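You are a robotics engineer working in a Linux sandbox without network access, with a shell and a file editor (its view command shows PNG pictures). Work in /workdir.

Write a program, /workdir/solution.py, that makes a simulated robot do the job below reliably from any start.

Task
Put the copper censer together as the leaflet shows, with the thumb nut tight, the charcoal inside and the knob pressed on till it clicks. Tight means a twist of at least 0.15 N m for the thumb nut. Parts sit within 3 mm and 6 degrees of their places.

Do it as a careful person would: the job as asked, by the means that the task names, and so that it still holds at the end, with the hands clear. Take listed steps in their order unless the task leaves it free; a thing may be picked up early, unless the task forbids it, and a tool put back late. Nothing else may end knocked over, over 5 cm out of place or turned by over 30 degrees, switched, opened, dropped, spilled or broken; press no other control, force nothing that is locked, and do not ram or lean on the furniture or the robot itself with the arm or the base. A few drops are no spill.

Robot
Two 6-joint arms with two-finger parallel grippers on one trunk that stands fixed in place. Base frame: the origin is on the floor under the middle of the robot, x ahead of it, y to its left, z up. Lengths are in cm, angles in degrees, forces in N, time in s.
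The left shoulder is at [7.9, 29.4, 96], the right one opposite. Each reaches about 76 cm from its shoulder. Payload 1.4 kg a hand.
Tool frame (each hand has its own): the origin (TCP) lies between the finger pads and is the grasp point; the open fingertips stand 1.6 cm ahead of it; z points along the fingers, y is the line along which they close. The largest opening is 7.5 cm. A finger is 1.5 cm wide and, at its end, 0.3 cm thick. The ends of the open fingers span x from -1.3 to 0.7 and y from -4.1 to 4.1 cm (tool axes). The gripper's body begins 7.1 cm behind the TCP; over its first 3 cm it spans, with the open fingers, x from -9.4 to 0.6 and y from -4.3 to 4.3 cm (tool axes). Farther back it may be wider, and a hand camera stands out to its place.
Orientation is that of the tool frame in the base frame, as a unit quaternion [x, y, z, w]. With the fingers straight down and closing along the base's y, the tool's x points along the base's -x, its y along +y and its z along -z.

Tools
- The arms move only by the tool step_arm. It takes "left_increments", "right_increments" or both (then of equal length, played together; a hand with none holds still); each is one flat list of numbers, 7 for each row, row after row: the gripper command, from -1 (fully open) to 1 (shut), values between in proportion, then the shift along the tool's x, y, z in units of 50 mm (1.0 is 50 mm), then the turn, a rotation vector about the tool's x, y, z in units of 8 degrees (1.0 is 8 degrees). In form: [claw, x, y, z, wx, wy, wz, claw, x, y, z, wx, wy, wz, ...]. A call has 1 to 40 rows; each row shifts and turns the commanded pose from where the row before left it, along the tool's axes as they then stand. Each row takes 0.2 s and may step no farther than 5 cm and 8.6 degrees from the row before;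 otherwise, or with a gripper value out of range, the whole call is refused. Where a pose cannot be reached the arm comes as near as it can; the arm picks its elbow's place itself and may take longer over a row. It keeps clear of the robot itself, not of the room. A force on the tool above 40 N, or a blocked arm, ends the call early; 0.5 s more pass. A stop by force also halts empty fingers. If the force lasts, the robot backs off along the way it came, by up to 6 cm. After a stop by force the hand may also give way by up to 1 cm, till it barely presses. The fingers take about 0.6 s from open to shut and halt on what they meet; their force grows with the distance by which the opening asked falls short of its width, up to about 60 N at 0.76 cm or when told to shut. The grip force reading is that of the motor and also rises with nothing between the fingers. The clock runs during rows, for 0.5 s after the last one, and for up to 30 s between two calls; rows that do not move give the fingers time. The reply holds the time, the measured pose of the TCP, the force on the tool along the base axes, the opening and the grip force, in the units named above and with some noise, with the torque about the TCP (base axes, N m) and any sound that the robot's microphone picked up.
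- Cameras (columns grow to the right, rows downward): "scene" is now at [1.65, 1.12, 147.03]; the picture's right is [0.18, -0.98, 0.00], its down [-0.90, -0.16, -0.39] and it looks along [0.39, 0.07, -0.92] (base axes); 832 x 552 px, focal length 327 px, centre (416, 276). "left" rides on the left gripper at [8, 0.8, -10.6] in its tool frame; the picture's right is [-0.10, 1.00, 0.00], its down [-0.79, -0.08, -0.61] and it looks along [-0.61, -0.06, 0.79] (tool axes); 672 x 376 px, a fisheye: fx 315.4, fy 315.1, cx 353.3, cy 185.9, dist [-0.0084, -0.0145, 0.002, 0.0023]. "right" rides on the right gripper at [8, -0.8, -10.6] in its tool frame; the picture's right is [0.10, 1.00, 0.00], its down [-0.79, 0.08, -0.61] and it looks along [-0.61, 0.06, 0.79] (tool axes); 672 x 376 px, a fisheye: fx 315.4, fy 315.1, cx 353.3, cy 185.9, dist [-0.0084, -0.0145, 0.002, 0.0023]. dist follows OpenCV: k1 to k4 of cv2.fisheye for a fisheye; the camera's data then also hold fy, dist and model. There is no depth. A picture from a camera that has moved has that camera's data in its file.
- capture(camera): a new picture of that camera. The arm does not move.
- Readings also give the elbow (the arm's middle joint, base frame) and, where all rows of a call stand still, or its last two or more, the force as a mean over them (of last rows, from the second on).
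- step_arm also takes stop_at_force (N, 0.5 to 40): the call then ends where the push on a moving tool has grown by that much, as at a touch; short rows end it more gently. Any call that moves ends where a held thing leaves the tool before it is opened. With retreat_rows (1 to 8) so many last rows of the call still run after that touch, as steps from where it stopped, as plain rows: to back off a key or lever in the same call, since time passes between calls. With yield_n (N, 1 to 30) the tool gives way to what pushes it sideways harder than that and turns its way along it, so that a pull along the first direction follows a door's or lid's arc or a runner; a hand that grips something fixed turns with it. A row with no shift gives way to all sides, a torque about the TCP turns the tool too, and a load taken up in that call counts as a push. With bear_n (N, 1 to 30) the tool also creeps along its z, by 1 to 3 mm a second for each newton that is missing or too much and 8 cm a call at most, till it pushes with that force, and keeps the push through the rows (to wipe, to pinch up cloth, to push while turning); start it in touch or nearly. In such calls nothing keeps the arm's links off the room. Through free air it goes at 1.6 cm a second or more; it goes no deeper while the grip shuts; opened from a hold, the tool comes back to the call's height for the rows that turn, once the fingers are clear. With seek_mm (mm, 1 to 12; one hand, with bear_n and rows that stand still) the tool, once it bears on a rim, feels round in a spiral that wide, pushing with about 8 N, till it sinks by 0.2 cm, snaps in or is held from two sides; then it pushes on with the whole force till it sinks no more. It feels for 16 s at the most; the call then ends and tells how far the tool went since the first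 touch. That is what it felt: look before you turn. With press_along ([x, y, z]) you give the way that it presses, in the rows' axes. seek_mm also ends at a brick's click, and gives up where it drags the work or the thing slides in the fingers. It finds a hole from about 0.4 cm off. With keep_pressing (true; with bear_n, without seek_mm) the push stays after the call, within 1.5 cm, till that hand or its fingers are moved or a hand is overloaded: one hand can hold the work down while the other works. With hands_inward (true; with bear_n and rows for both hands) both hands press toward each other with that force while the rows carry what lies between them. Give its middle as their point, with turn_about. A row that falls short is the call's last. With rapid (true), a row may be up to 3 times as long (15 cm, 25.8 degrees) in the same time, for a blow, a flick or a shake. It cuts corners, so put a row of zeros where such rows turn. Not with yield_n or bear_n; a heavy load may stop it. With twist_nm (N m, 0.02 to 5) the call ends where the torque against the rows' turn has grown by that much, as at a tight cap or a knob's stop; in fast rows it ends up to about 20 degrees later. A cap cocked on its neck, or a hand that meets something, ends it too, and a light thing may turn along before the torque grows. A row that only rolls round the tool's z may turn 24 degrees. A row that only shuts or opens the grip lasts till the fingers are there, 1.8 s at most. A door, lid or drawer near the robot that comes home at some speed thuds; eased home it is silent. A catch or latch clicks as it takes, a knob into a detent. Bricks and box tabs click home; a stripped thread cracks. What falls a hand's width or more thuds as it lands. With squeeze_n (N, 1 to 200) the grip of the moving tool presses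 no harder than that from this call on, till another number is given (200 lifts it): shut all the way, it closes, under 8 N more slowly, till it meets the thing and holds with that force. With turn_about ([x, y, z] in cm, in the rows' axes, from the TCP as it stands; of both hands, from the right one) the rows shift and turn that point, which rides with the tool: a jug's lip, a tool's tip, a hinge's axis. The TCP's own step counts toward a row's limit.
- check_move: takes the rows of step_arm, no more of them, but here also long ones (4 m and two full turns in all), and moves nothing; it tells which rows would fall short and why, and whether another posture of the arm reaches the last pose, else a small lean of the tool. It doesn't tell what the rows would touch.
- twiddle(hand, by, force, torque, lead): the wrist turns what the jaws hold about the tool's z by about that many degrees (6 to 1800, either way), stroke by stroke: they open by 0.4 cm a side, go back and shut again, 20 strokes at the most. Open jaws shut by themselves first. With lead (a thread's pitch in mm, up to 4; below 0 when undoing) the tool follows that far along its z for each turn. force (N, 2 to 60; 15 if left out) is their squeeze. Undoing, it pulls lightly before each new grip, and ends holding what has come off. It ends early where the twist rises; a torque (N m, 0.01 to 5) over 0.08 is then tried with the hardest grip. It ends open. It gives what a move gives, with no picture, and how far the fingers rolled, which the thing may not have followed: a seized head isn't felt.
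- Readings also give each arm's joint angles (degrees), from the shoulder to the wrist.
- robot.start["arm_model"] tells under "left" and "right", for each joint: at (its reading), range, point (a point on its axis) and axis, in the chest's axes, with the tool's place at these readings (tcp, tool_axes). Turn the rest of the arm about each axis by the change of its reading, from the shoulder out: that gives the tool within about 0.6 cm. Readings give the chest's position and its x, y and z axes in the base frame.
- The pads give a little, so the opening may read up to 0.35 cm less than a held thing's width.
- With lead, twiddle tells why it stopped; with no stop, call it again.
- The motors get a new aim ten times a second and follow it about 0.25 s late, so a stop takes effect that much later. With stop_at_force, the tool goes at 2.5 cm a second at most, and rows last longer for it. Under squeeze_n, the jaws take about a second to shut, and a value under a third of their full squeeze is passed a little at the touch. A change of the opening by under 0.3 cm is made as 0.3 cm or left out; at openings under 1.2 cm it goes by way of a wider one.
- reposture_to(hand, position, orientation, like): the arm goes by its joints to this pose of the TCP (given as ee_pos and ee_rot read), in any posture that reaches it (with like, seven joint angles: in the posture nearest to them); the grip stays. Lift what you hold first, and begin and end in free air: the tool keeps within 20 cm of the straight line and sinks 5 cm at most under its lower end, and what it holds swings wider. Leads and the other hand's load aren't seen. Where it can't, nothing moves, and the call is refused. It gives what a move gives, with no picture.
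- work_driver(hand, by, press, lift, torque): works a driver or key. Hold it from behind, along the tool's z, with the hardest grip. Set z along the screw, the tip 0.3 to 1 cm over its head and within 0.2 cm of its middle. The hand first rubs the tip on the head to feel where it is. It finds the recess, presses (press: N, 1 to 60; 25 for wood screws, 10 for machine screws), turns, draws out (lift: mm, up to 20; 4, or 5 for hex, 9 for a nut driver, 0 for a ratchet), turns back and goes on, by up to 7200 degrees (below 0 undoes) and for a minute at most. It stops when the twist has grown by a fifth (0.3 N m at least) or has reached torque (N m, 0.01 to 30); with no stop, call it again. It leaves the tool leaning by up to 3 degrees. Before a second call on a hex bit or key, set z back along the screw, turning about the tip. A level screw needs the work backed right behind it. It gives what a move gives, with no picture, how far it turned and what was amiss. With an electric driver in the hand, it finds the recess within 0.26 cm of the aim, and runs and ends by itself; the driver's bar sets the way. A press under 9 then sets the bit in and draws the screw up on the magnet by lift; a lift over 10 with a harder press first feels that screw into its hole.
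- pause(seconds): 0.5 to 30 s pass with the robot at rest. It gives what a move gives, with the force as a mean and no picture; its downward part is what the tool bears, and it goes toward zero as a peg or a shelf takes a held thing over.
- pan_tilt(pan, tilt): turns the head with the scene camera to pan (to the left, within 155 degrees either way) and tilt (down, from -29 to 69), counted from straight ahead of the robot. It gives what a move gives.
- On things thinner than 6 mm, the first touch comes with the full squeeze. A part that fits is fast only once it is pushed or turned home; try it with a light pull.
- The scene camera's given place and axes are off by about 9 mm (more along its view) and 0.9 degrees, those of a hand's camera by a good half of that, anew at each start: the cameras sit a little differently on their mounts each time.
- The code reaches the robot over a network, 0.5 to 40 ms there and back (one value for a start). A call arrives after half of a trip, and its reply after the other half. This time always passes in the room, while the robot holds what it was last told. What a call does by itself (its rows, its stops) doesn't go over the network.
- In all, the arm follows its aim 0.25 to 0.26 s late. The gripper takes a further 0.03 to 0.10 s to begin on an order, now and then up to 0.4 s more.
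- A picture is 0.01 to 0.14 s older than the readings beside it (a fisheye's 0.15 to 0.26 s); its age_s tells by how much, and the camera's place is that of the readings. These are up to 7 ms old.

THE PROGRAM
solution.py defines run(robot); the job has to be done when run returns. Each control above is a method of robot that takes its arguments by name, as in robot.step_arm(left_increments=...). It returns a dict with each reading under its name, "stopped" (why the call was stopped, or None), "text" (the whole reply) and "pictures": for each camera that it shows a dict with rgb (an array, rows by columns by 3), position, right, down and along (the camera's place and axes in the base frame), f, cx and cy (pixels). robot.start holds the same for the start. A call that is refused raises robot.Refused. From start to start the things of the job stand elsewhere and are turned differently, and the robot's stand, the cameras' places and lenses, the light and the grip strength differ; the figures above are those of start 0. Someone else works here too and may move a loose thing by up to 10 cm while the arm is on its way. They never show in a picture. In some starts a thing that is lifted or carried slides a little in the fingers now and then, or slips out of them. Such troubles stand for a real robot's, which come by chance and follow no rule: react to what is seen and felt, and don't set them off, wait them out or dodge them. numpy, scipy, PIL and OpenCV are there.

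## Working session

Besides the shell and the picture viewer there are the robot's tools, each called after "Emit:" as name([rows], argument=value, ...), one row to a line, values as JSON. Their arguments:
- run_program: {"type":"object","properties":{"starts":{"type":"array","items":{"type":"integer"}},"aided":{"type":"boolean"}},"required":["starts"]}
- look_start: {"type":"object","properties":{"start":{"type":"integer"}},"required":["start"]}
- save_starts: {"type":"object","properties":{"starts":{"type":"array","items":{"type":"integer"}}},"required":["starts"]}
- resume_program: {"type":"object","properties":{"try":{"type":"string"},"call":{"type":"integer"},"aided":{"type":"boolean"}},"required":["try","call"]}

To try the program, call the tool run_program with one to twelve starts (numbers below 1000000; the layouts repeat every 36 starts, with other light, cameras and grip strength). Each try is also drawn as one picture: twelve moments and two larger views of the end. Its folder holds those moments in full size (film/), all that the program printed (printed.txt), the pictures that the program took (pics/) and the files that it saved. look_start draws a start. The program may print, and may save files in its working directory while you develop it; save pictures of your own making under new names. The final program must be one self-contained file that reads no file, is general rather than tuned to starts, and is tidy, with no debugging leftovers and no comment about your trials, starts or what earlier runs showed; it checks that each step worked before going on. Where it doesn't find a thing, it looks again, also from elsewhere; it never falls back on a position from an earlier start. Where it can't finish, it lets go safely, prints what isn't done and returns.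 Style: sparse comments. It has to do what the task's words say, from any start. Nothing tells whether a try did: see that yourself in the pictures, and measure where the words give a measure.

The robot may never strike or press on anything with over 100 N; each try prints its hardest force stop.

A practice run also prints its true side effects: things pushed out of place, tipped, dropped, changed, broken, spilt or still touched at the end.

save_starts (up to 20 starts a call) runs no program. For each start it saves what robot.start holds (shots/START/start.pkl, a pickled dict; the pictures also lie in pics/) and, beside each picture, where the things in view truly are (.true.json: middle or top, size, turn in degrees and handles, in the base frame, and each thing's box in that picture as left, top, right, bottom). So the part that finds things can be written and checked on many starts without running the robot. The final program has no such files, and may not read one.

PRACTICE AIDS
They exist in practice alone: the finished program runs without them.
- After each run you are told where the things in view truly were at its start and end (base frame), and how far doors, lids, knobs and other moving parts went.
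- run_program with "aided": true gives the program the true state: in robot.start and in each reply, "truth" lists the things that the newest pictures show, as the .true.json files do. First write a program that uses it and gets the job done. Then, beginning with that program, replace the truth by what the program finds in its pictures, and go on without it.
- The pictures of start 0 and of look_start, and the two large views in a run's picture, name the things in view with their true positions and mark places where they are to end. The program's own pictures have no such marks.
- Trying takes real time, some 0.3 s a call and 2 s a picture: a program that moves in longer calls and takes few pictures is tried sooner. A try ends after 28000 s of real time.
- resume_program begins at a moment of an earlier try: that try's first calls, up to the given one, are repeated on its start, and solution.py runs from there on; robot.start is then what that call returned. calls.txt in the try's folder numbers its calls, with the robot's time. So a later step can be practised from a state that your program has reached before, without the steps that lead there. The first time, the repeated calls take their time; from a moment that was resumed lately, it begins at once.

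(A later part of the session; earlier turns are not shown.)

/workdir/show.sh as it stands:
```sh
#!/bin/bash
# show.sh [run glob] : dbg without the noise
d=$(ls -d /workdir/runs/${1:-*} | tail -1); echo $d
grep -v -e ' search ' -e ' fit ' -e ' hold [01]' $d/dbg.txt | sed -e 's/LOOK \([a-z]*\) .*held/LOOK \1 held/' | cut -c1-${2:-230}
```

```bash
cd /workdir; cat dev/fingers.py dev/survey.py dev/bench.py
```

```text
FINGER = np.array([[0.86, 0.18, 1.3], [0.86, 0.62, -1.3], [0.86, 2.35, -5.6],
                   [-0.14, 0.0, 1.25], [-2.64, 0.0, -1.3], [-7.04, 0.1, -5.6]])


def finger_corners(side, width):
    """The outer edge on the camera's side, then the inner edge on the far side; from the tip up, in tool axes."""
    return (FINGER + [0, width / 2, 0]) * [1, side, 1]


def find_mount(cam, p, R, width):
    """How far the camera sits from its stated place (tool axes), from the fingers' outline; with the contrast found."""
    points, normals = [], []
    for side in (1, -1):
        v = finger_corners(side, width) @ R.T + p
        middle = cam.project(v[[1, 4]]).mean(0)
        for a, b in ((v[0], v[1]), (v[1], (v[1] + v[2]) / 2), (v[3] * 0.7 + v[4] * 0.3, v[4])):
            line = a + np.linspace(0.05, 0.95, 10)[:, None] * (b - a)
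            across = unit(cam.project(b) - cam.project(a))[::-1] * [1, -1]
            points.append(line)
            normals.append(np.tile(across * np.sign(across @ (cam.project(line[5]) - middle)), (10, 1)))
    points, normals = np.vstack(points), np.vstack(normals)
    grey = cv2.GaussianBlur(cam.rgb.mean(2), (0, 0), 0.6)
    best, score = np.zeros(3), 0.0
    for step, n, band in ((0.15, 10, 3.0), (0.05, 7, 1.5), (0.02, 5, 1.0)):
        k = np.arange(-n, n + 1) * step
        shifts = best + np.stack(np.meshgrid(k, k, k), -1).reshape(-1, 3)
        uv = cam.project(points - (shifts @ R.T)[:, None])
        inner, outer = sample(grey, uv - band * normals), sample(grey, uv + band * normals)
        contrast = ((outer - inner) / (outer + inner + 10)).mean(1)
        best, score = shifts[contrast.argmax()], max(score, contrast.max())
    return best, score


def finger_mask(cam, p, R, width):
    mask = np.zeros(cam.rgb.shape[:2], np.uint8)
    u = np.linspace(0, 1, 8)[:, None]
    for side in (1, -1):
        v = finger_corners(side, width)
        v = np.vstack([v, v[:3] * [1, 0, 1] + [0, side * width / 2, 0]]).reshape(3, 3, 3)
        for a, b in zip(u[:-1], u[1:]):
            for k, stretch in ((0, 1.0), (1, 1.3)):
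                piece = np.vstack([v[:, k] + stretch * t * (v[:, k + 1] - v[:, k]) for t in (a, b)])
                cv2.fillConvexPoly(mask, cv2.convexHull(np.int32(cam.project(piece @ R.T + p).round())), 1)
    y = np.linspace(-1, 1, 15) * (width / 2 + 3)
    body = np.r_[np.c_[0.7 + 0 * y, y, -6.2 + 0 * y], np.c_[0.7 + 0 * y, -y, -14 + 0 * y]]
    cv2.fillPoly(mask, [np.int32(cam.project(body @ R.T + p))], 1)
    return cv2.dilate(mask, cv2.getStructuringElement(cv2.MORPH_ELLIPSE, (7, 7))).astype(np.float32)


def on_level(cam, point, z):
    """Where the ray through a point meets the level z."""
    return cam.at + (point - cam.at) * (z - cam.at[2]) / (point[2] - cam.at[2])


def ring(n):
    angle = np.arange(n) * 2 * np.pi / n
    return np.c_[np.cos(angle), np.sin(angle), 0 * angle]


def table_around(cam, body):
    """The share of the ground round a body that looks like the table."""
    rings = np.stack([body.at + ring(24) * (body.shape.radius + gap) for gap in (1.2, 2.2)])
    free = np.isinf(body.hit(cam.at, unit(rings.reshape(-1, 3) - cam.at))[0])
    return float(sample(cam.looks['table'], cam.project(rings)).ravel()[free].mean())


def find_on_table(cam, group, known):
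    """Where the scene picture best shows a group of bodies (the first on the table), apart from known ones."""
    base = group[0]
    best, half = (0.55 if base.shape.solid else 0.4, None), UP * np.mean([b.point(b.shape.height / 2)[2] - TABLE for b in group])
    tile = np.stack(np.meshgrid(np.arange(-4, 4.1, 0.5), np.arange(-4, 4.1, 0.5), [min(half[2], 2.5)]), -1)[:, :, 0]
    for x in np.arange(25, 78, 7.0):
        for y in np.arange(-56, 57, 7.0):
            at = np.array([x, y, TABLE])
            uv = cam.project(at + tile)
            if (sample(cam.looks[base.shape.stuff[0]], uv) * cam.sees(uv)).sum() < 4:
                continue
            for reach, scales in ((4.0, (1.0,)), (0.8, (0.95, 1.05))):
                score, shift = search(cam, [b.moved(np.eye(3), at - base.at) for b in group], reach, scales=scales)
                at = on_level(cam, at + shift + half, TABLE + half[2]) - half
            ray = unit(at + half - cam.at)[None]
            if score and score > best[0] and all(np.isinf(other.hit(cam.at, ray)[0][0]) for other in known):
                score *= ramp(table_around(cam, Body(base.shape, at)), 0.1, 0.45)
                best = max(best, (score, at), key=lambda b: b[0])
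    return best[1]


def find_bounds(cam, parts):
    """The table's front edge (x), the span of y that surely is table, and the leaflet's foot (x, least y, most y)."""
    low = min(part.at[1] - part.shape.radius for part in parts)
    high = max(part.at[1] + part.shape.radius for part in parts)
    xs, ys = np.arange(18, 85, 0.5), np.arange(low - 5, high + 5, 0.5)
    uv = cam.project(np.stack(np.meshgrid(xs, ys, [TABLE], indexing='ij'), -1)[:, :, 0])
    table = sample(cam.looks['table'], uv)[:, np.abs(ys - (low + high) / 2) < 20].mean(1) > 0.8
    front = min([part.at[0] - part.shape.radius for part in parts] + list(xs[table][:1] + 2.0))
    colour = sample(cv2.blur(cam.rgb, (3, 3)), uv) / cam.grey
    paper = (colour.min(2) > 1.05) & (colour[..., 1] > 1.13) & (xs > front + 15)[:, None]
    rows = np.flatnonzero(paper.sum(1) > 40)
    if not len(rows):
        return front, (low, high), (max(part.at[0] + part.shape.radius for part in parts), low, high)
    span = ys[paper[rows[0]:rows[0] + 6].mean(0) > 0.5]
    return front, (low, high), (xs[rows[0]] - 1.0, np.median(span) - 24, np.median(span) + 24)


class Part(Body):
    def __init__(self, name, at):
        super().__init__(SHAPES[name], at)
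        self.name, self.doubt, self.fitted = name, 2.0, name == 'foot'


class Bench:
    """What is known of the parts, and the ways of looking at them."""

    def __init__(self, robot):
        self.link = Link(robot)
        self.arms = self.link.arms
        self.parts, self.sighted = {}, {}
        self.scene_shift, self.bounds = np.zeros(3), None

    def standing(self):
        parts = [self.parts[name] for name in SHAPES if name in self.parts]
        return [part for part in parts if all(arm.load is not part for arm in self.arms)]

    def groups(self):
        """The censer as far as it is built, then each loose part."""
        stack = [part for part in self.standing() if part.fitted]
        return [stack] * bool(stack) + [[part] for part in self.standing() if not part.fitted]

    def scene(self, tilt=57):
        self.link.call('pan_tilt', pan=0, tilt=tilt)
        cam = Camera(self.link.call('capture', camera='scene')['pictures']['scene'])
        cam.at = cam.at + self.scene_shift
        cam.grey = table_colour(cam)
        cam.looks, cam.hidden = materials(cam, cam.grey), np.zeros(cam.rgb.shape[:2], np.float32)
        return cam

    def picture(self, arm):
        """A picture of the hand's camera, with the tool's pose."""
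        arm.rest()
        cam = Camera(self.link.call('capture', camera=arm.name)['pictures'][arm.name])
        p, R, axes, _ = arm.chain(arm.q)
        if arm.mount is None:
            offset, contrast = find_mount(cam, p, R, arm.width)
            if contrast < 0.25:
                raise Trouble(f'the {arm.name} camera does not show its fingers')
            arm.mount = ((cam.at - p) @ R, R.T @ cam.R, offset)
        place, facing, offset = arm.mount
        R = cam.R @ facing.T
        p, R = cam.at - R @ place + arm.shift, turn(arm.twist @ axes[3:]) @ R
        cam.at, cam.R = p + R @ (place + offset), R @ facing
        if arm.grey is None:
            arm.grey = table_colour(cam)
        cam.looks, cam.hidden = materials(cam, arm.grey), finger_mask(cam, p, R, arm.width)
        return cam, p, R

    def look(self, arm, wanted=None):
        """Fit the hand's true pose, the held part and the places of the parts in view; gives the parts seen."""
        cam, p, R = self.picture(arm)
        gone = np.linalg.norm(arm.p - arm.seen_from)
        arm.doubt = arm.doubt + np.diag(np.r_[[0.05 + 0.008 * gone] * 3, [np.radians(0.3 + 0.025 * gone)] * 3] ** 2)
        arm.seen_from = arm.p
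        if arm.load:
            self.check_hold(arm, cam, p, R)
        held = [arm.hold.moved(R, p)] if arm.load else []
        found = []
        for group in self.groups():
            middle = np.mean([part.point(part.shape.height / 2) for part in group], 0)
            far = np.linalg.norm(middle - cam.at)
            if far < 48 and unit(middle - cam.at) @ cam.R[:, 2] > 0.45:
                blur = np.sqrt(group[0].doubt ** 2 + arm.doubt[0, 0] + arm.doubt[3, 3] * far ** 2)
                reach = np.clip(2.5 * blur, 2.5 if wanted in group else 1.0, 4.5)
                others = [part for part in self.standing() if part not in group] + held
                score, shift = search(cam, group, reach, others, (0.95, 1.0, 1.05) if blur > 0.8 else (1.0,))
                dbg('   search', group[-1].name, score and round(score, 2), shift, round(reach, 1))
                if score and score > (0.5 if group[0].shape.solid else 0.35):
                    found.append((group, middle, shift))
        seen = self.fit_view(arm, cam, p, found, held)
        arm.view = cam
        dbg_look(self, arm, cam, seen)
        return seen

    def fit_view(self, arm, cam, p, found, held):
        """Least squares for the hand's pose (six numbers) and each found group's place on the table (two each)."""
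        n = 6 + 2 * len(found)
        prior = np.diag(np.r_[np.zeros(6), np.repeat([group[0].doubt ** -2 for group, _, _ in found], 2)])
        prior[:6, :6] = np.linalg.inv(arm.doubt)

        def rows(i, X, G):
            J = np.zeros((len(G), n))
            J[:, :6], J[:, 6 + 2 * i:8 + 2 * i] = -np.c_[G, np.cross(X - p, G)], G[:, :2]
            return J

        H, g = prior.copy(), np.zeros(n)
        for i, (_, middle, shift) in enumerate(found):
            G = Body(None, middle, middle + shift - cam.at).axes().T * [[1], [1], [0.08]]
            G *= cam.f[0] / np.linalg.norm(middle - cam.at) / 1.5
            J = rows(i, middle, G)
            H, g = H + J.T @ J, g + J.T @ G @ shift
        x, at, R, shares = np.linalg.solve(H, g), cam.at, cam.R, []
        for reach in (6, 4, 3, 2, 2, 0):
            cam.at, cam.R = p + x[:3] + turn(x[3:6]) @ (at - p), turn(x[3:6]) @ R
            if not reach:
                break
            bodies = {part: Body(part.shape, part.at, part.up) for part in self.standing()}
            for i, (group, _, _) in enumerate(found):
                for part in group:
                    bodies[part].at[:2] += x[6 + 2 * i:8 + 2 * i]
            front = [body.moved(turn(x[3:6]), p + x[:3] - turn(x[3:6]) @ p) for body in held]
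            H, g, shares = prior.copy(), -prior @ x, []
            for i, (group, _, _) in enumerate(found):
                fits = []
                for part in group:
                    others = [body for other, body in bodies.items() if other is not part] + front
                    X, G, offset, weight, share = evidence(cam, bodies[part], others, reach)
                    J = rows(i, X, G)
                    H, g = H + J.T @ (J * weight[:, None]), g + J.T @ (weight * offset)
                    fits.append((share, len(X) + 1e-6))
                shares.append(np.average(*np.array(fits).T[:1], weights=np.array(fits)[:, 1]))
            x = x + np.linalg.solve(H, g)
        dbg('   fit', x[:3], np.degrees(x[3:6]), ' '.join(f'{f[0][-1].name}:{s:.2f}' for f, s in zip(found, shares)))
        if min(shares, default=1) < 0.3:
            cam.at, cam.R = at, R
            return self.fit_view(arm, cam, p, [f for f, s in zip(found, shares) if s > min(shares)], held)
        arm.correct(x[:3], x[3:6])
        arm.doubt = np.linalg.inv(H)[:6, :6]
        for i, (group, _, _) in enumerate(found):
            for part in group:
                part.at[:2] += x[6 + 2 * i:8 + 2 * i]
                part.doubt = 0.5
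        return [part for group, _, _ in found for part in group]

    def check_hold(self, arm, cam, p, R):
        """Follow the held part in the fingers."""
        body, others = arm.hold.moved(R, p), self.standing()
        fitted, share = fit_body(cam, body, others, 0.1, 1.5)
        dbg('   hold', round(share, 2), (fitted.at - body.at) @ R, np.degrees(fitted.up - body.up) @ R)
        if share < 0.4:
            score, shift = search(cam, [body], 1.5, others)
            slid, better = fit_body(cam, body, others, 0.6, 8, shift)
            dbg('   hold again', score, round(better, 2), (slid.at - body.at) @ R, np.degrees(slid.up - body.up) @ R)
            if better > max(share + 0.15, 0.4):
                fitted, share = slid, better
        if share >= 0.3:
            arm.hold = fitted.moved(R.T, -R.T @ p)
```

```bash
cd /workdir; cat dev/plan.py dev/hands.py
```

```text
Grip = namedtuple('Grip', 'height opening squeeze width weight lean most_lean')
GRIPS = {'foot': Grip(5.2, 3.5, 60, 0.55, 8, 15, 45),
         'stem': Grip(3.3, 5.0, 60, 2.7, 0.2, 15, 28),
         'dish': Grip(0.9, 7.5, 40, 5.55, 0.5, 15, 28),
         'bowl': Grip(4.0, 2.6, 60, 0.45, 1.5, 15, 28),
         'nut': Grip(1.1, 4.8, 20, 2.65, 0.5, 0, 0),
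         'pan': Grip(2.6, 7.2, 20, 4.9, 0.8, 15, 28),
         'disc': Grip(1.1, 5.4, 10, 3.2, 0.1, 15, 22),
         'lid': Grip(4.9, 4.0, 50, 1.6, 1.5, 15, 28),
         'knob': Grip(1.3, 4.6, 30, 2.35, 0.1, 10, 20)}
PAD = np.array([0.0, 0.0, 1.0])
RIM, RIM_SLOPE = 4.5, 11
FINGER_BALLS = np.array([[0.3, 0.15, 1.3, 0.35], [0.2, 0.25, 0.2, 0.5], [-1.0, 0.25, 0.0, 0.45], [0.0, 0.5, -1.5, 0.8],
                         [-2.3, 0.5, -1.5, 0.7], [-0.4, 0.9, -3.5, 1.2], [-4.0, 0.9, -3.5, 1.1], [-0.8, 1.4, -6.0, 1.6],
                         [-4.0, 1.4, -6.0, 1.6], [-6.5, 1.4, -6.0, 1.5]])
BODY_BALLS = np.array([[x, y, -8.7, 1.7] for x in (-1.0, -4.4, -7.8) for y in (-2.8, 0, 2.8)]
                      + [[8.0, 0, -10.6, 2.6], [4.0, 0, -11.5, 2.0]])


def grasp_pose(name, at, yaw, lean, side):
    """The tool's pose to hold a part that stands at `at`; the bowl is pinched by its rim, on the left or right."""
    R = attitude(yaw, lean, -RIM_SLOPE * side)
    return at + UP * GRIPS[name].height + side * RIM * attitude(yaw, 0)[:, 1] - R @ PAD, R


def least_lean(arm, p):
    """How far the tool has to lean for the arm to reach these points with ease."""
    lean = np.radians(np.arange(0, 61))
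    out = np.linalg.norm(p[..., :2] - arm.base, axis=-1)[..., None] + 4.3 * np.cos(lean) - 24.1 * np.sin(lean) - 2
    up = p[..., 2:] + 24.1 * np.cos(lean) + 4.3 * np.sin(lean) - 96
    return (np.hypot(out, up) > 48.6).sum(-1)


def hand_balls(width, hold=None):
    finger = FINGER_BALLS + [0, width / 2, 0, 0]
    balls = [finger, finger * [1, -1, 1, 1], BODY_BALLS]
    if hold is not None:
        for share in (0.5, 1.0):
            balls.append(np.c_[hold.at + ring(12) @ hold.axes().T * hold.shape.radius * share, np.full(12, 0.1)])
    return np.vstack(balls)


def posts(bodies):
    """Upright cylinders (x, y, radius, top) that enclose the bodies."""
    out = []
    for body in bodies:
        x, y, z = body.at
        out += [[x, y, body.shape.radius, z + body.shape.height]] if body.shape.solid else \
            [[x, y, body.shape.radius, z + SEATS['stem']], [x, y, 0.3, z + body.shape.height]]
    return np.array(out).reshape(-1, 4)


def room(p, R, balls, bodies, leaflet):
    """The least gap between the hand and the bodies, the leaflet and the robot's shelf, for one or many poses."""
    c = p[..., None, :] + balls[:, :3] @ np.swapaxes(R, -1, -2)
    gaps = [np.where((c[..., 1] > leaflet[1]) & (c[..., 1] < leaflet[2]),
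                     0.92 * (leaflet[0] - c[..., 0]) + 0.39 * (c[..., 2] - TABLE), 99),
            np.hypot(np.maximum(c[..., 0] - 16, 0), np.maximum(np.abs(c[..., 2] - 87) - 4, 0))]
    for x, y, radius, top in posts(bodies):
        aside, above = np.hypot(c[..., 0] - x, c[..., 1] - y) - radius, c[..., 2] - top
        gaps.append(np.where((aside > 0) & (above > 0), np.hypot(aside, above), np.maximum(aside, above)))
    return (np.min(gaps, 0) - balls[:, 3]).min(-1)


Route = namedtuple('Route', 'cost arm lean side yaw end_yaw')


class Planner(Bench):
    """Chooses the arm, the grasp and the places on the table."""

    def best_yaw(self, arm, name, at, lean, side, bodies, rise):
        """The cheapest clear heading for holding a part at `at` and up to `rise` above: (cost, yaw), or None."""
        if least_lean(arm, grasp_pose(name, at + UP * rise, arm.heading(at), lean, side)[0]) > lean + 3:
            return None
        options = []
        for twist in (0, 12, -12, 25, -25, 40, -40, 60, -60, 85, -85):
            p, R = grasp_pose(name, at, arm.heading(at) + twist, lean, side)
            gap = room(p + UP * [[0], [5]], R, hand_balls(GRIPS[name].opening), bodies, self.bounds[2]).min()
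            if gap > 0.3:
                options.append((0.3 * abs(twist) + 20 * max(1.5 - gap, 0), twist, p, R))
        for cost, twist, p, R in sorted(options, key=lambda option: option[0]):
            q = arm.ik(p, R, spare=2)
            if q is not None and arm.ik(p + UP * rise, R, q, spare=2) is not None:
                return cost, arm.heading(at) + twist
        return None

    def route(self, part, start, end, on_censer):
        """The best way for one hand to take a part from `start` to `end`, or None."""
        grip, best = GRIPS[part.name], None
        others = [other for other in self.standing() if other is not part]
        most = grip.most_lean if on_censer else 48
        rise = max(ROD - SEATS[part.name], 0) + 1.0 if on_censer else 2.0
        for lean in [*range(grip.lean, most, 4), most]:
            for arm in self.arms:
                for side in (1, -1) if part.name == 'bowl' else (0,):
                    if best and best.cost < lean:
                        return best
                    first = self.best_yaw(arm, part.name, start, lean, side, others, 2.0)
                    last = first and self.best_yaw(arm, part.name, end, lean, side,
                                                   [o for o in others if not (on_censer and o.fitted)], rise)
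                    if last and (not best or lean + first[0] + 2 * last[0] < best.cost):
                        best = Route(lean + first[0] + 2 * last[0], arm, lean, side, first[1], last[1])
        return best

    def spots(self, part):
        """Places on the table for a part, and their gaps to the other standing parts."""
        front, (low, high), leaflet = self.bounds
        radius = part.shape.radius
        xs, ys = np.arange(max(front + radius + 1.5, 30), 64, 1.0), np.arange(low + radius, high - radius, 1.0)
        spots = np.stack(np.meshgrid(xs, ys, [TABLE]), -1).reshape(-1, 3)
        spots = spots[spots[:, 0] + radius + 3 < leaflet[0]]
        others = [other for other in self.standing() if other is not part]
        gaps = [np.linalg.norm((spots - other.at)[:, :2], axis=1) - radius - other.shape.radius for other in others]
        return spots, others, np.array(gaps).reshape(len(others), len(spots))

    def choose_site(self):
        """Where to build: an upright hand must reach the nut, and the censer must not bar the way to other parts."""
        foot = self.parts['foot']
        spots, others, gaps = self.spots(foot)
        leans = np.array([least_lean(arm, spots + UP * 13.5) for arm in self.arms])
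        near = np.min([np.linalg.norm(spots[:, :2] - arm.base, axis=1) for arm in self.arms], 0)
        cost = 30 * leans.min(0) + 0.6 * leans.max(0) + 4 * np.maximum(36 - near, 0)
        cost += (30 * (gaps < 1.2) + 1.5 * np.clip(4 - gaps, 0, 3)).sum(0)
        for part, gap in zip(others, gaps):
            top, ways = TABLE + max(SEATS[part.name] + 1, ROD), []
            for arm in self.arms:
                lean = max(least_lean(arm, part.at + UP * 6), GRIPS[part.name].lean)
                for twist in (0, 25, -25):
                    p, R = grasp_pose(part.name, part.at, arm.heading(part.at) + twist, lean + abs(twist) / 8, 0)
                    balls = hand_balls(GRIPS[part.name].opening)
                    c = p + balls[:, :3] @ R.T
                    aside = np.linalg.norm(c[:, :2] - spots[:, None, :2], axis=2) - 5.2
                    free = (np.maximum(aside, c[:, 2] - top) - balls[:, 3]).min(1)
                    ways.append(0.2 * abs(twist) + 0.3 * lean + 50 * (lean > 45) + 10 * np.clip(2 - free, 0, 4))
            cost += np.where(gap < 1.2, 0.3 * 15, np.min(ways, 0))
        cost += 8 * (np.linalg.norm(spots - foot.at, axis=1) > 1)
        return spots[cost.argmin()]

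    def staging(self, part, end, keep_off):
        """A route to a free place from where one hand can take the part on to the censer; with that place."""
        spots, _, gaps = self.spots(part)
        grip = GRIPS[part.name]
        leans = np.array([least_lean(arm, spots + UP * (grip.height + 4)) for arm in self.arms])
        taking = np.array([max(least_lean(arm, part.at + UP * (grip.height + 3)), 15) for arm in self.arms])
        giving = np.array([least_lean(arm, end + UP * (grip.height + 4)) for arm in self.arms])
        onward = np.maximum(leans, giving[:, None]).min(0)
        gap = np.minimum(gaps.min(0), np.linalg.norm(spots - keep_off, axis=1) - 7 - part.shape.radius)
        cost = np.maximum(leans, taking[:, None]).min(0) + np.maximum(onward, grip.lean)
        cost = cost + 4 * np.maximum(6 - gap, 0) + 0.1 * np.linalg.norm(spots - part.at, axis=1)
        cost[(gap < 1.8) | (onward > grip.most_lean)] = np.inf
        best = None
        for _ in range(12):
            if np.isinf(cost.min(initial=np.inf)):
                break
            spot = spots[cost.argmin()]
            first = self.route(part, part.at, spot, False)
            last = first and self.route(part, spot, end, True)
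            if last and (not best or first.cost + last.cost < best[0]):
                best = (first.cost + last.cost, first, spot)
            if best and best[0] < cost.min() + 8:
                break
            cost[np.linalg.norm(spots - spot, axis=1) < 3] = np.inf
        if not best:
            raise Trouble(f'there is no way to bring the {NAMES[part.name]} within reach')
        return best[1:]


class Handler(Planner):
    """Takes parts up and puts them down."""

    def survey(self):
        """Park both arms and find the loose parts in the scene picture."""
        for arm in self.arms:
            self.park(arm)
        for tilt in (57, 50, 64):
            cam, known, self.sighted = self.scene(tilt), [], {}
            stack = [part for part in self.standing() if part.fitted] or [Part('foot', TABLE * UP)]
            loose = [[Part(name, TABLE * UP)] for name in ('lid', 'bowl', 'dish', 'pan', 'stem', 'disc', 'nut', 'knob')
                     if name not in self.parts or not self.parts[name].fitted]
            for group in [stack] + loose:
                at = find_on_table(cam, group, known)
                if at is not None:
                    self.sighted[group[0].name], shift = at, at - group[0].at
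                    for part in group:
                        part.at, part.doubt = part.at + shift, 2.0 if self.bounds is None else 1.0
                        self.parts[part.name] = part
                    known += group
            if len(known) == len(SHAPES):
                break
        dbg('survey', {n: (a - true_at(n))[:2] if n in TRUTH else a for n, a in self.sighted.items()})
        if self.bounds is None:
            self.bounds = find_bounds(cam, known)
        missing = [NAMES[name] for name in SHAPES if self.parts.get(name) not in known]
        if missing:
            raise Trouble('cannot find the ' + ', the '.join(missing))

    def get_bearings(self):
        """Each hand's camera looks over the table, which also shows how far the scene camera is off."""
        self.survey()
        middle = np.mean(list(self.sighted.values()), 0)
        for arm in self.arms:
            p = np.array([min(middle[0] - 8, 40), middle[1] * 0.5 + arm.side * 9, TABLE + 19])
            self.travel(arm, p, attitude(arm.heading(middle), 16))
            self.look(arm)
            self.park(arm)
        shift = np.median([self.parts[name].at - at for name, at in self.sighted.items()], 0)
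        front, span, leaflet = self.bounds
        self.bounds = (front + shift[0], np.add(span, shift[1]), np.add(leaflet, shift[[0, 1, 1]]))
        self.scene_shift = shift
        dbg('bounds', self.bounds, shift)

    def park(self, arm):
        p = np.array([20.0, arm.side * 50, 100])
        if np.linalg.norm(arm.p - p) > 5:
            if self.bounds is None:
                arm.follow(arm.sweep(arm.ik(p, attitude(arm.heading(p), 15))))
            else:
                self.travel(arm, p, attitude(arm.heading(p), 15), 4.0)

    def within_reach(self, arm, p, R):
        """The pose, leaning further out where the arm would not reach it otherwise."""
        out, across, _ = attitude(arm.heading(p), 0).T * [[-1], [1], [1]]
        more = max(least_lean(arm, p) - np.degrees(np.arcsin(R[:, 2] @ out)), 0)
        if arm.ik(p, R, arm.q, spare=1) is not None:
            return p, R
        for extra in np.arange(more, more + 25, 4):
            if arm.ik(p, turn(-np.radians(extra) * across) @ R, spare=1) is not None:
                return p, turn(-np.radians(extra) * across) @ R
        return p, R

    def travel(self, arm, p, R, step=2.5):
        """Go to a pose by the lowest way that is clear."""
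        for other in self.arms:
            if other is not arm and np.linalg.norm(p[:2] - [20, arm.side * 50]) > 5:
                self.park(other)
        balls = hand_balls(max(arm.width, FULL_OPEN * (1 - arm.claw) / 2), arm.hold)
        (p, R), best = self.within_reach(arm, p, R), None
        for z in np.arange(min(arm.p[2], p[2]), max(TABLE + 33, p[2] + 1), 2.0):
            start, end = (np.r_[at[:2], max(z, at[2])] for at in (arm.p, p))
            rise = arm.line(*self.within_reach(arm, start, arm.R), 2.0) if start[2] > arm.p[2] + 0.1 else [arm.q]
            over = arm.ik(*self.within_reach(arm, end, R))
            if rise is None or over is None:
                continue
            across = arm.sweep(over, step, rise[-1])
            sink = arm.line(p, R, 1.5, over) if end[2] > p[2] + 0.1 else []
            if sink is None:
                continue
            ps, Rs = (np.array(v) for v in zip(*map(arm.fk, arm.sweep(over, 1.0, rise[-1]))))
            gaps = np.minimum(room(ps, Rs, balls, self.standing(), self.bounds[2]),
                              (ps[:, 2:] + Rs[:, 2] @ balls[:, :3].T - balls[:, 3]).min(1) - TABLE)
            margin = np.min(gaps - np.clip(0.6 + 0.3 * np.linalg.norm(ps - p, axis=1), 0, 2.5))
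            if not best or margin > best[0]:
                best = (margin, rise + across + sink)
            if margin > 0:
                break
        if not best or best[0] < -2.5:
            raise Trouble(f'the {arm.name} arm has no clear way to {np.round(p)}')
        dbg('travel', arm.name, p, 'z', z, 'margin', round(best[0], 1), len(best[1]))
        arm.follow(best[1])
        dbg('   at', arm.p - p, np.degrees(turn_of(arm.R @ R.T)), 'sag', arm.sag)

    def sight(self, arm, part):
        if part not in self.look(arm, part):
            raise Trouble(f'the {NAMES[part.name]} is not where it was')

    def pick(self, part, route):
        arm, grip = route.arm, GRIPS[part.name]

        def pose(above):
            return grasp_pose(part.name, part.at + UP * above, route.yaw, route.lean, route.side)

        dbg('PICK', part.name, route[2:], arm.name)
        clear = part.shape.height - grip.height + 0.8
        arm.claw = 1 - 2 * grip.opening / FULL_OPEN
        self.travel(arm, *pose(clear + 3.5))
        self.sight(arm, part)
        arm.go(*self.within_reach(arm, *pose(clear + 0.5)))
        self.sight(arm, part)
        arm.go(*pose(0.1), step=0.7)
        self.sight(arm, part)
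        p, R = pose(0)
        dbg('   miss', arm.p - p)
        if abs(arm.p[2] - p[2] - 0.05) > 0.25 or np.linalg.norm((arm.p - p)[:2]) > 0.5:
            arm.go(p, R, step=0.5)
        arm.nudge(PAD, np.r_[(p + R @ PAD)[:2], (arm.p + arm.R @ PAD)[2]], 0.15, 3)
        dbg('   miss', arm.p - p)
        arm.grip(0, grip.squeeze, 6)
        dbg('   width', arm.width, 'moved', arm.p - p)
        if abs(arm.width - grip.width) > 0.3:
            raise Trouble(f'the fingers missed the {NAMES[part.name]}')
        arm.load, arm.hold, arm.style = part, part.moved(arm.R.T, -arm.R.T @ arm.p), (route.lean, route.side)
        arm.bear(grip.weight)
        if not route.side:
            arm.hold.at[1] -= arm.hold.point(grip.height)[1]
        p, R = self.within_reach(arm, arm.p + UP * 2.0, arm.R)
        for _ in range(5):
            arm.go(p, R, step=1.0)
            dbg('   lift', arm.p - p, arm.sag)
            if arm.p[2] > p[2] - 0.7:
                break
        self.look(arm)

    def holding_pose(self, arm, at, yaw):
        """The tool's pose that has the held part stand upright at `at`."""
        lean, side = arm.style
        R = attitude(yaw, lean, -RIM_SLOPE * side)
        R = turn(np.cross(R @ arm.hold.up, UP)) @ R
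        return at - R @ arm.hold.at, R

    def release(self, arm, gap=0.6):
        """Let the support take the weight, open a little and rise."""
        part, body = arm.load, arm.held()
        arm.bear(0)
        arm.play([arm.aim + u * (arm.q + arm.sag - arm.aim) for u in eased(2)])
        body = arm.held()
        part.at[:2], part.doubt = body.at[:2], 0.5
        arm.grip(min(arm.width + 2 * gap, FULL_OPEN), rows=4)
        arm.load = arm.hold = None
        top = max(other.at[2] + other.shape.height for other in self.standing()
                  if np.linalg.norm((other.at - part.at)[:2]) < 1)
        arm.go(*self.within_reach(arm, np.r_[arm.p[:2], max(top + 3.2, arm.p[2] + 2.5)], arm.R), step=1.0)

    def lower(self, arm, at, yaw, step=0.6, pushes=4):
        """Lower the held part till it rests at `at`; gives how far it stays above that."""
        arm.go(*self.holding_pose(arm, at - UP * 0.15, yaw), step=step, free=False)
        for _ in range(pushes):
            dbg('   lower', arm.held().at - at)
            if arm.held().at[2] < at[2] + 0.05:
                break
            arm.push(-0.4 * UP)
        return arm.held().at[2] - at[2]

    def shift_part(self, part, route, spot):
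        self.pick(part, route)
        arm = route.arm
        self.travel(arm, *self.holding_pose(arm, spot + UP * 2.0, route.end_yaw))
        self.look(arm)
        self.lower(arm, spot, route.end_yaw)
        self.look(arm)
        self.release(arm)
        self.sight(arm, part)
```

```bash
cd /workdir; cat dev/task.py dev/dbg.py dev/x3.py dev/x4.py dev/mkres.py dev/looks.py; cut -c1-200 dev/ck.py; ls runs; ls runs/021*
```

```text
class Builder(Handler):
    def seat(self, name):
        return np.r_[self.parts['foot'].at[:2], TABLE + SEATS[name]]

    def persist(self, step, *arguments):
        """Do a step; after trouble, free the hands, look for everything anew and try again."""
        for left in range(4, -1, -1):
            try:
                return step(*arguments)
            except Trouble as trouble:
                dbg('RETRY', trouble)
                if not left or any(arm.load for arm in self.arms):
                    raise
                for arm in self.arms:
                    arm.grip(max(arm.width, 3), rows=3)
                self.survey()

    def place_foot(self):
        site, foot = self.choose_site(), self.parts['foot']
        dbg('site', site)
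        for part in self.standing():
            if part is not foot and np.linalg.norm(part.at - site) < foot.shape.radius + part.shape.radius + 1.2:
                self.shift_part(part, *self.staging(part, site + UP * SEATS[part.name], site))
        if np.linalg.norm(site - foot.at) > 1:
            self.shift_part(foot, self.route(foot, foot.at, site, False), site)

    def fetch(self, name):
        part = self.parts[name]
        route = self.route(part, part.at, self.seat(name), True)
        if not route:
            self.shift_part(part, *self.staging(part, self.seat(name), self.seat('foot')))
            route = self.route(part, part.at, self.seat(name), True)
        self.pick(part, route)
        return route.arm, route.end_yaw

    def hover(self, arm, base, z, yaw):
        """Hold the part a little above the level z, over the axis of the part `base`."""
        self.travel(arm, *self.holding_pose(arm, np.r_[base.at[:2], z + 4.0], yaw))
        self.sight(arm, base)
        for _ in range(3):
            arm.go(*self.within_reach(arm, *self.holding_pose(arm, np.r_[base.at[:2], z + 1.5], yaw)), step=0.6)
            self.sight(arm, base)
            miss = arm.held().at - np.r_[base.at[:2], z + 1.5]
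            dbg('   over', miss)
            if abs(miss[2]) < 0.7 and np.linalg.norm(miss[:2]) < 0.7:
                break

    def find_hole(self, arm, base, z, depth=0.7, enough=0.4):
        """Peck with the held part at the tip of a peg, each time where the hole most likely is, till it sinks."""
        steps = np.arange(-20, 21) * 0.025
        grid = np.stack(np.meshgrid(steps, steps), -1)
        ways = attitude(arm.heading(base.at), 0)[:2, :2]
        odds = np.exp(-0.5 * ((grid @ ways / [0.2, 0.11]) ** 2).sum(-1))
        for _ in range(16):
            offset = grid.reshape(-1, 2)[cv2.GaussianBlur(odds, (0, 0), 3).argmax()]
            arm.nudge(arm.hold.at, np.r_[base.at[:2] + offset, z], 0.06, 4)
            arm.dip(arm.hold.at, z - depth)
            dbg('   peck', offset @ ways, '->', (arm.held().at - base.at)[:2] @ ways, round(arm.held().at[2] - z, 2))
            if arm.held().at[2] > z - enough:
                arm.stir(1.0, 1.8)
                dbg('   stirred', (arm.held().at - base.at)[:2] @ ways, round(arm.held().at[2] - z, 2))
            if arm.held().at[2] < z - enough:
                self.sight(arm, base)
                miss = arm.held().at - np.r_[base.at[:2], z]
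                dbg('   in', miss[:2] @ ways, miss[2])
                if miss[2] < -enough and np.linalg.norm(miss[:2]) < 0.6:
                    return
            odds *= 1 - 0.85 * np.exp(-(np.linalg.norm(grid - (arm.held().at - base.at)[:2], axis=-1) / 0.13) ** 4)
            arm.dip(arm.hold.at, z + 1.2)
            self.sight(arm, base)
        raise Trouble(f'the {NAMES[arm.load.name]} does not go on')

    def thread(self, name):
        arm, yaw = self.fetch(name)
        self.hover(arm, self.parts['foot'], TABLE + ROD, yaw)
        checkpoint(self)
        self.thread_on(arm, yaw)

    def thread_on(self, arm, yaw):
        part, foot = arm.load, self.parts['foot']
        self.find_hole(arm, foot, TABLE + ROD)
        arm.grip(0, GRIPS[part.name].squeeze / 4)
        self.lower(arm, self.seat(part.name), yaw)
        self.look(arm)
        part.at, part.fitted = self.seat(part.name), True
        self.release(arm)
        part.at = self.seat(part.name)
        self.look(arm)
        checkpoint(self)

import pickle, time
np.set_printoptions(precision=2, suppress=True, linewidth=200)
LOG = []
TRUTH = {}
_call = Link.call
def _logged(self, control, **k):
    r = _call(self, control, **k)
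    LOG.append(dict(n=len(LOG)+1, control=control, args=k, reply={a: b for a, b in r.items() if a != 'pictures'},
                    arms={a.name: dict(q=a.q.copy(), aim=a.aim.copy(), p=a.p.copy(), R=a.R.copy(), w=a.width, sag=a.sag.copy()) for a in self.arms}))
    extra = {a: b for a, b in r.items() if a not in self.robot.start and a not in ('taken', 'truth', 'pictures', 'text', 'stopped') and 'allow a turn' not in a and 'mean force' not in a}
    if r.get('stopped') or extra: dbg('  !', control, r.get('stopped'), extra)
    if r.get('truth'):
        TRUTH.clear(); TRUTH.update(truth(r))
    return r
Link.call = _logged
def savelog(): pickle.dump(LOG, open('log.pkl', 'wb'))
def truth(r): return {t['name'].split()[-1]: t for t in r['truth']}
_F = open('dbg.txt', 'w')
def dbg(*a): print(len(LOG), *a, file=_F, flush=True)
def true_at(n): t = TRUTH[n]; return np.r_[t['centre'][:2], t['foot_top_z'][0]]
def dbg_look(bench, arm, cam, seen):
    bodies = list(seen) + ([arm.held()] if arm.load else [])
    LOG[-1]['look'] = dict(at=cam.at, R=cam.R, grey=arm.grey, p=arm.p, Rt=arm.R, w=arm.width, load=arm.load and arm.load.name,
        bodies={q.name: (q.at.copy(), q.up.copy()) for q in bench.standing()}, held=arm.load and (arm.held().at, arm.held().up), seen=[q.name for q in seen])
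    msg = ''
    if arm.load and arm.load.name in TRUTH:
        n = arm.load.name; b = arm.held(); t = TRUTH[n]
        e = b.point(b.shape.height/2) - t['centre']
        msg = f"held {n} at {b.at} up {np.degrees(b.up[:2])} tilt {np.degrees(np.arccos(min(b.up[2],1))):.1f}/{t['tilt']} err {e}"
        if n != 'foot' and 'foot' in TRUTH: msg += f" rel-foot est {b.at[:2]-bench.parts['foot'].at[:2]} err {e[:2]-(bench.parts['foot'].at-true_at('foot'))[:2]}"
    dbg('LOOK', arm.name, 'p', arm.p, 'shift', arm.shift, 'twist', np.degrees(arm.twist), ' '.join(f"{q.name}{(q.at-true_at(q.name))[:2]}" if q.name in TRUTH else q.name for q in seen), msg)
    im = (255*(cam.rgb/255)**.75).astype(np.uint8); im = cv2.resize(im, None, fx=2, fy=2, interpolation=cv2.INTER_CUBIC)
    allb = bench.standing() + bodies[len(seen):]
    for b in allb:
        if unit(b.at-cam.at) @ cam.R[:, 2] < .4: continue
        col = (255, 0, 255) if b not in bench.standing() else (0, 255, 255) if b in seen else (255, 0, 0)
        for u in b.outline(cam, [o for o in allb if o is not b], 4)[1]:
            cv2.circle(im, tuple(int(v*16) for v in u*2+.5), 14, col, -1, cv2.LINE_AA, 4)
    cv2.imwrite(f'look{len(LOG):03d}.jpg', im[::-1, ::-1, ::-1], [cv2.IMWRITE_JPEG_QUALITY, 88])
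def checkpoint(B):
    d = dict(B={k: v for k, v in B.__dict__.items() if k not in ('link', 'arms', 'parts')},
             parts={n: {k: v for k, v in p.__dict__.items() if k != 'shape'} for n, p in B.parts.items()},
             arms=[{k: (v.name if k == 'load' and v else (v.at, v.up) if k == 'hold' and v else v) for k, v in a.__dict__.items() if k not in ('link', 'view')} for a in B.arms])
    pickle.dump(d, open(f'ckpt{len(LOG):03d}.pkl', 'wb')); dbg('CHECKPOINT')
def restore(robot):
    import base64
    d = pickle.loads(base64.b64decode(CKPT)); B = Builder.__new__(Builder); B.__dict__.update(d['B'])
    L = B.link = Link.__new__(Link); L.robot, L.state = robot, robot.start
    B.parts = {}
    for n, v in d['parts'].items(): B.parts[n] = Part(n, v['at']); B.parts[n].__dict__.update(v)
    B.arms = L.arms = []
    for v in d['arms']:
        a = Arm.__new__(Arm); a.__dict__.update(v); a.link = L; B.arms.append(a)
        if a.load: a.load = B.parts[a.load]; a.hold = Body(a.load.shape, *a.hold)
    LOG.extend([{}]*CKPT_N)
    return B

def run(robot):
    try:
        B = Builder(robot); B.get_bearings(); B.persist(B.place_foot)
        for n in ('stem', 'dish', 'bowl'): B.persist(B.thread, n)
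    except Trouble as e: print('TROUBLE', e); dbg('TROUBLE', e)
    finally: savelog()

def run(robot):
    try:
        B = restore(robot)
        for n, p in B.parts.items():
            if p.fitted: p.at[2] = TABLE + SEATS[n]
        arm, yaw = B.persist(B.fetch, 'nut')
        foot = B.parts['foot']
        dbg('hold', arm.hold.at, arm.hold.up)
        B.hover(arm, foot, TABLE + ROD, yaw)
        for off in (0, 0.1, -0.1):
            arm.nudge(arm.hold.at, np.r_[foot.at[:2] + off * unit(foot.at[:2] - arm.base), TABLE + ROD], 0.06, 4)
            arm.dip(arm.hold.at, TABLE + ROD - 0.8, 3)
            dbg('peck', arm.held().at - np.r_[foot.at[:2], TABLE + ROD])
            arm.stir(1.0, 1.8)
            B.look(arm); dbg('stirred', arm.held().at - np.r_[foot.at[:2], TABLE + ROD], TRUTH['nut'])
            if TRUTH['nut']['foot_top_z'][0] < 83.15: break
            arm.dip(arm.hold.at, TABLE + ROD + 1.2); B.look(arm)
        checkpoint(B)
        arm.load = arm.hold = None
        for k in range(8):
            r = B.link.call('twiddle', hand=arm.name, by=360, force=15, torque=0.25, lead=1.0)
            dbg(' | '.join(l for l in r['text'].split('\n') if not l.startswith(('left', 'chest', 'head', 'truth'))))
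            B.look(arm); dbg('   true', TRUTH['nut'], TRUTH['foot']['centre'], TRUTH['foot']['yaw'], 'p', arm.p - np.r_[foot.at[:2], TABLE])
    except Trouble as e: print('TROUBLE', e); dbg('TROUBLE', e)
    finally: savelog()
import sys,base64
run,n=sys.argv[1],int(sys.argv[2])
open('/workdir/dev/ck.py','w').write(f"\nCKPT_N = {n}\nCKPT = {base64.b64encode(open(f'/workdir/runs/{run}/ckpt{n:03d}.pkl','rb').read())!r}\n")
import sys,glob
from PIL import Image, ImageDraw
run=sys.argv[1]; ns=sys.argv[2].split(','); crop=tuple(int(v) for v in sys.argv[3].split(',')) if len(sys.argv)>3 else None
cols=int(sys.argv[4]) if len(sys.argv)>4 else 2; sc=float(sys.argv[5]) if len(sys.argv)>5 else 1
ims=[]
for n in ns:
    im=Image.open(f'/workdir/runs/{run}/look{int(n):03d}.jpg')
    if crop: im=im.crop(crop)
    if sc!=1: im=im.resize((int(im.width*sc),int(im.height*sc)),Image.LANCZOS)
    ImageDraw.Draw(im).text((3,3),n,fill=(255,255,0)); ims.append(im)
w,h=ims[0].size; W=Image.new('RGB',(w*min(cols,len(ims)),h*((len(ims)+cols-1)//cols)))
for k,i in enumerate(ims): W.paste(i,((k%cols)*w,(k//cols)*h))
W.save('/workdir/pics/m1.png')

CKPT_N = 197
CKPT = b'gASVkRoAAAAAAAB9lCiMAUKUfZQojAdzaWdodGVklH2UKIwEZm9vdJSMFm51bXB5Ll9jb3JlLm11bHRpYXJyYXmUjAxfcmVjb25zdHJ1Y3SUk5SMBW51bXB5lIwHbmRhcnJheZSTlEsAhZRDAWKUh5RSlChLAUsDhZRoCYwFZHR5cGWUk5SMAmY4lImIh5R
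003_start0
004_start0
005_start0
005_start1
006_start1
007_start0
008_start10
008_start17
008_start25
008_start3
008_start31
008_start7
009_start32
010_start32
011_start32
012_start32
013_start32
014_start32
015_start32
016_start32
017_start32
018_start32
019_start32
020_start32
021_start32
calls.txt
ckpt229.pkl
dbg.txt
film
film.png
log.pkl
look201.jpg
look204.jpg
look207.jpg
look212.jpg
look216.jpg
look219.jpg
look229.jpg
look232.jpg
look235.jpg
look238.jpg
look241.jpg
look244.jpg
look247.jpg
look250.jpg
look253.jpg
pics
printed.txt
solution.py
```

```bash
cd /workdir; ./show.sh 021* 420 | grep -v -e ' nudge' -e ' dip ' | head -40; python3 dev/looks.py 021_start32 219,229,232,235 300,100,1044,752 2 0.8
```

```text
/workdir/runs/021_start32
197 PICK nut (0, 0, np.float64(14.22162170117793), np.float64(37.747470301361744)) right
197 travel left [ 20.  50. 100.] z 90.29598519071345 margin 0.5 24
198    at [0.06 0.09 0.37] [ 0.28 -0.92  0.66] sag [ 0.32 -0.21  0.36 -0.37 -0.41  0.01]
198 travel right [ 34.08 -22.88  80.68] z 80.67999999999999 margin 3.2 23
199    at [0.05 0.06 0.05] [ 0.93 -0.06  1.08] sag [-0.06 -0.37  0.43 -0.12  0.11 -0.99]
201 LOOK right p [ 34.18 -22.83  80.72] shift [-0.09 -0.12  0.05] twist [-2.75 -1.22  1.83] foot[ 0.12 -0.15] stem[ 0.12 -0.15] dish[ 0.02 -0.15] bowl[ 0.12 -0.15] nut[-0.07 -0.23] pan[-0.09 -0.3 ] disc[ 0.14 -0.43] lid[ 0.11 -0.53] 
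204 LOOK right p [ 34.2  -22.83  77.67] shift [-0.08 -0.14  0.04] twist [-2.76 -1.29  1.8 ] foot[ 0.16 -0.05] stem[ 0.16 -0.05] dish[ 0.06 -0.05] bowl[ 0.16 -0.05] nut[-0.1  -0.22] pan[-0.12 -0.31] disc[ 0.12 -0.45] 
207 LOOK right p [ 34.04 -23.02  76.21] shift [-0.09 -0.13  0.03] twist [-3.   -1.25  1.74] foot[ 0.26 -0.  ] stem[ 0.26 -0.  ] dish[ 0.16 -0.  ] bowl[ 0.26 -0.  ] nut[-0.13 -0.29] pan[-0.12 -0.39] 
207    miss [ 0.07 -0.12  0.11]
208    miss [0.03 0.01 0.14]
209    width 2.61 moved [ 0.03 -0.03  0.13]
210    lift [-0.46 -0.1  -0.24] [-0.05 -0.47  0.06  0.13  0.16 -0.32]
212 LOOK right held nut at [ 33.6  -22.96  75.49] up [-0.17  0.05] tilt 0.2/1 err [-0.11 -0.26 -0.22] rel-foot est [ -6.13 -18.99] err [-0.23 -0.19]
212 hold [-0.1   0.01  2.38] [ 0.01  0.   -1.  ]
212 travel right [39.67 -4.04 89.67] z 89.86817004381196 margin 0.2 29
213    at [ 0.01 -0.    0.04] [ 0.22 -0.01  1.11] sag [-0.08 -0.47  0.06  0.13  0.16 -0.32]
216 LOOK right held nut at [39.8  -3.98 86.96] up [1.57 2.06] tilt 2.6/1 err [ 0.12 -0.26 -0.25] rel-foot est [0.24 0.3 ] err [0.16 0.12]
219 LOOK right held nut at [39.51 -4.23 84.64] up [-1.9  -0.13] tilt 1.9/1 err [ 0.19 -0.33 -0.17] rel-foot est [-0.17  0.07] err [0.11 0.07]
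219    over [-0.17  0.07 -0.15]
226 peck [ 0.01  0.07 -0.46]
229 LOOK right held nut at [39.72 -4.25 83.01] up [-1.95  0.4 ] tilt 2.0/0 err [ 0.09 -0.35 -0.1 ] rel-foot est [0.09 0.01] err [0.06 0.02]
229 stirred [ 0.09  0.01 -0.28] {'name': 'thumb nut', 'centre': [39.6, -3.9, 83.8], 'size': [2.7, 2.7, 1.4], 'yaw': 16.0, 'tilt': 0, 'foot_top_z': [83.1, 84.5]}
229 CHECKPOINT
230   ! twiddle the arm has no room for the strokes {'fingers rolled': 103.0, 'strokes': 5}
230 t: 377.2 | right_ee_pos: [39.71, -4.02, 84.15] | right_ee_rot: [0.672, 0.739, -0.047, -0.012] | right_wrist_force: [4.3, 3.3, 0.1] | right_ft_torque: [-0.02, -0.05, -0.01] | right_gripper_width: 2.64 | right_gripper_force: 14.2 | right_joint angles: [32.4, 39.6, 0.0, 82.8, 63.1, 90.1, 117.0] | right_elbow: [21.9, -19.91, 116.31] | fingers rolled: 103.0 | strokes: 5 | stopped: the arm has no room for the strokes
232 LOOK right p [39.73 -4.07 84.16] shift [ 0.02 -0.05  0.01] twist [-1.14 -0.6   1.29] foot[ 0.08 -0.2 ] stem[ 0.08 -0.2 ] dish[ 0.08 -0.2 ] bowl[ 0.08 -0.1 ] disc[ 0.   -0.27] 
232    true {'name': 'thumb nut', 'centre': [39.6, -3.9, 83.8], 'size': [2.7, 2.7, 1.4], 'yaw': -75.0, 'tilt': 0, 'foot_top_z': [83.1, 84.5]} [39.6, -3.9, 78.7] -20.0 p [ 0.05  0.03 10.16]
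233   ! twiddle the grip shut on nothing {'fingers rolled': 2.0, 'strokes': 2}
233 t: 455.1 | right_ee_pos: [39.63, -3.88, 86.0] | right_ee_rot: [0.673, 0.739, -0.039, -0.017] | right_wrist_force: [0.8, 0.0, 0.1] | right_mean force: [-0.2, -0.11, 0.59] | right_ft_torque: [-0.01, 0.0, 0.01] | right_gripper_width: 0.03 | right_gripper_force: 0.1 | right_joint angles: [32.3, 37.7, 0.0, 81.8, 65.3, 89.3, 116.9] | right_elbow: [21.31, -20.32, 116.9] | fingers rolled: 2.0 | strokes: 2 | stopped: the 
235 LOOK right p [39.69 -3.99 86.09] shift [ 0.06 -0.11  0.09] twist [-1.29 -0.75  1.26] foot[ 0.06 -0.18] stem[ 0.06 -0.18] dish[ 0.06 -0.28] bowl[ 0.06 -0.18] disc[-0.01 -0.19] lid[-0.15 -0.15] 
235    true {'name': 'thumb nut', 'centre': [39.6, -3.9, 83.8], 'size': [2.7, 2.7, 1.4], 'yaw': -61.0, 'tilt': 0, 'foot_top_z': [83.1, 84.5]} [39.6, -3.9, 78.7] -20.0 p [ 0.02  0.09 12.09]
236   ! twiddle the jaws are shut, and hold nothing {'fingers rolled': 0.0, 'strokes': 0}
236 t: 458.4 | right_ee_pos: [39.63, -3.88, 85.99] | right_ee_rot: [0.673, 0.739, -0.039, -0.017] | right_wrist_force: [-0.4, -0.6, 0.5] | right_mean force: [-0.48, -0.14, 0.36] | right_ft_torque: [0.0, 0.02, 0.0] | right_gripper_width: 0.03 | right_gripper_force: 0.2 | right_joint angles: [32.3, 37.7, 0.0, 81.8, 65.3, 89.3, 116.9] | right_elbow: [21.31, -20.32, 116.9] | fingers rolled: 0.0 | strokes: 0 | stopped: th
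238 LOOK right p [39.69 -3.99 86.08] shift [ 0.06 -0.12  0.09] twist [-1.25 -0.76  1.27] foot[ 0.06 -0.18] stem[ 0.06 -0.18] dish[ 0.06 -0.28] bowl[ 0.06 -0.18] disc[-0.02 -0.19] lid[-0.15 -0.14] 
238    true {'name': 'thumb nut', 'centre': [39.6, -3.9, 83.8], 'size': [2.7, 2.7, 1.4], 'yaw': -61.0, 'tilt': 0, 'foot_top_z': [83.1, 84.5]} [39.6, -3.9, 78.7] -20.0 p [ 0.03  0.09 12.08]
239   ! twiddle the jaws are shut, and hold nothing {'fingers rolled': 0.0, 'strokes': 0}
239 t: 461.6 | right_ee_pos: [39.64, -3.9, 85.98] | right_ee_rot: [0.673, 0.739, -0.039, -0.017] | right_wrist_force: [-0.4, -0.2, 0.3] | right_mean force: [-0.63, -0.17, 0.15] | right_ft_torque: [-0.01, 0.04, -0.01] | right_gripper_width: 0.03 | right_gripper_force: 0.0 | right_joint angles: [32.2, 37.7, 0.0, 81.8, 65.3, 89.3, 116.9] | right_elbow: [21.31, -20.32, 116.9] | fingers rolled: 0.0 | strokes: 0 | stopped:
241 LOOK right p [39.7  -4.02 86.09] shift [ 0.06 -0.12  0.1 ] twist [-1.3  -0.77  1.27] foot[ 0.07 -0.18] stem[ 0.07 -0.18] dish[ 0.07 -0.28] bowl[ 0.07 -0.18] disc[-0.  -0.2] lid[-0.15 -0.14] 
241    true {'name': 'thumb nut', 'centre': [39.6, -3.9, 83.8], 'size': [2.7, 2.7, 1.4], 'yaw': -61.0, 'tilt': 0, 'foot_top_z': [83.1, 84.5]} [39.6, -3.9, 78.7] -20.0 p [ 0.03  0.07 12.09]
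```

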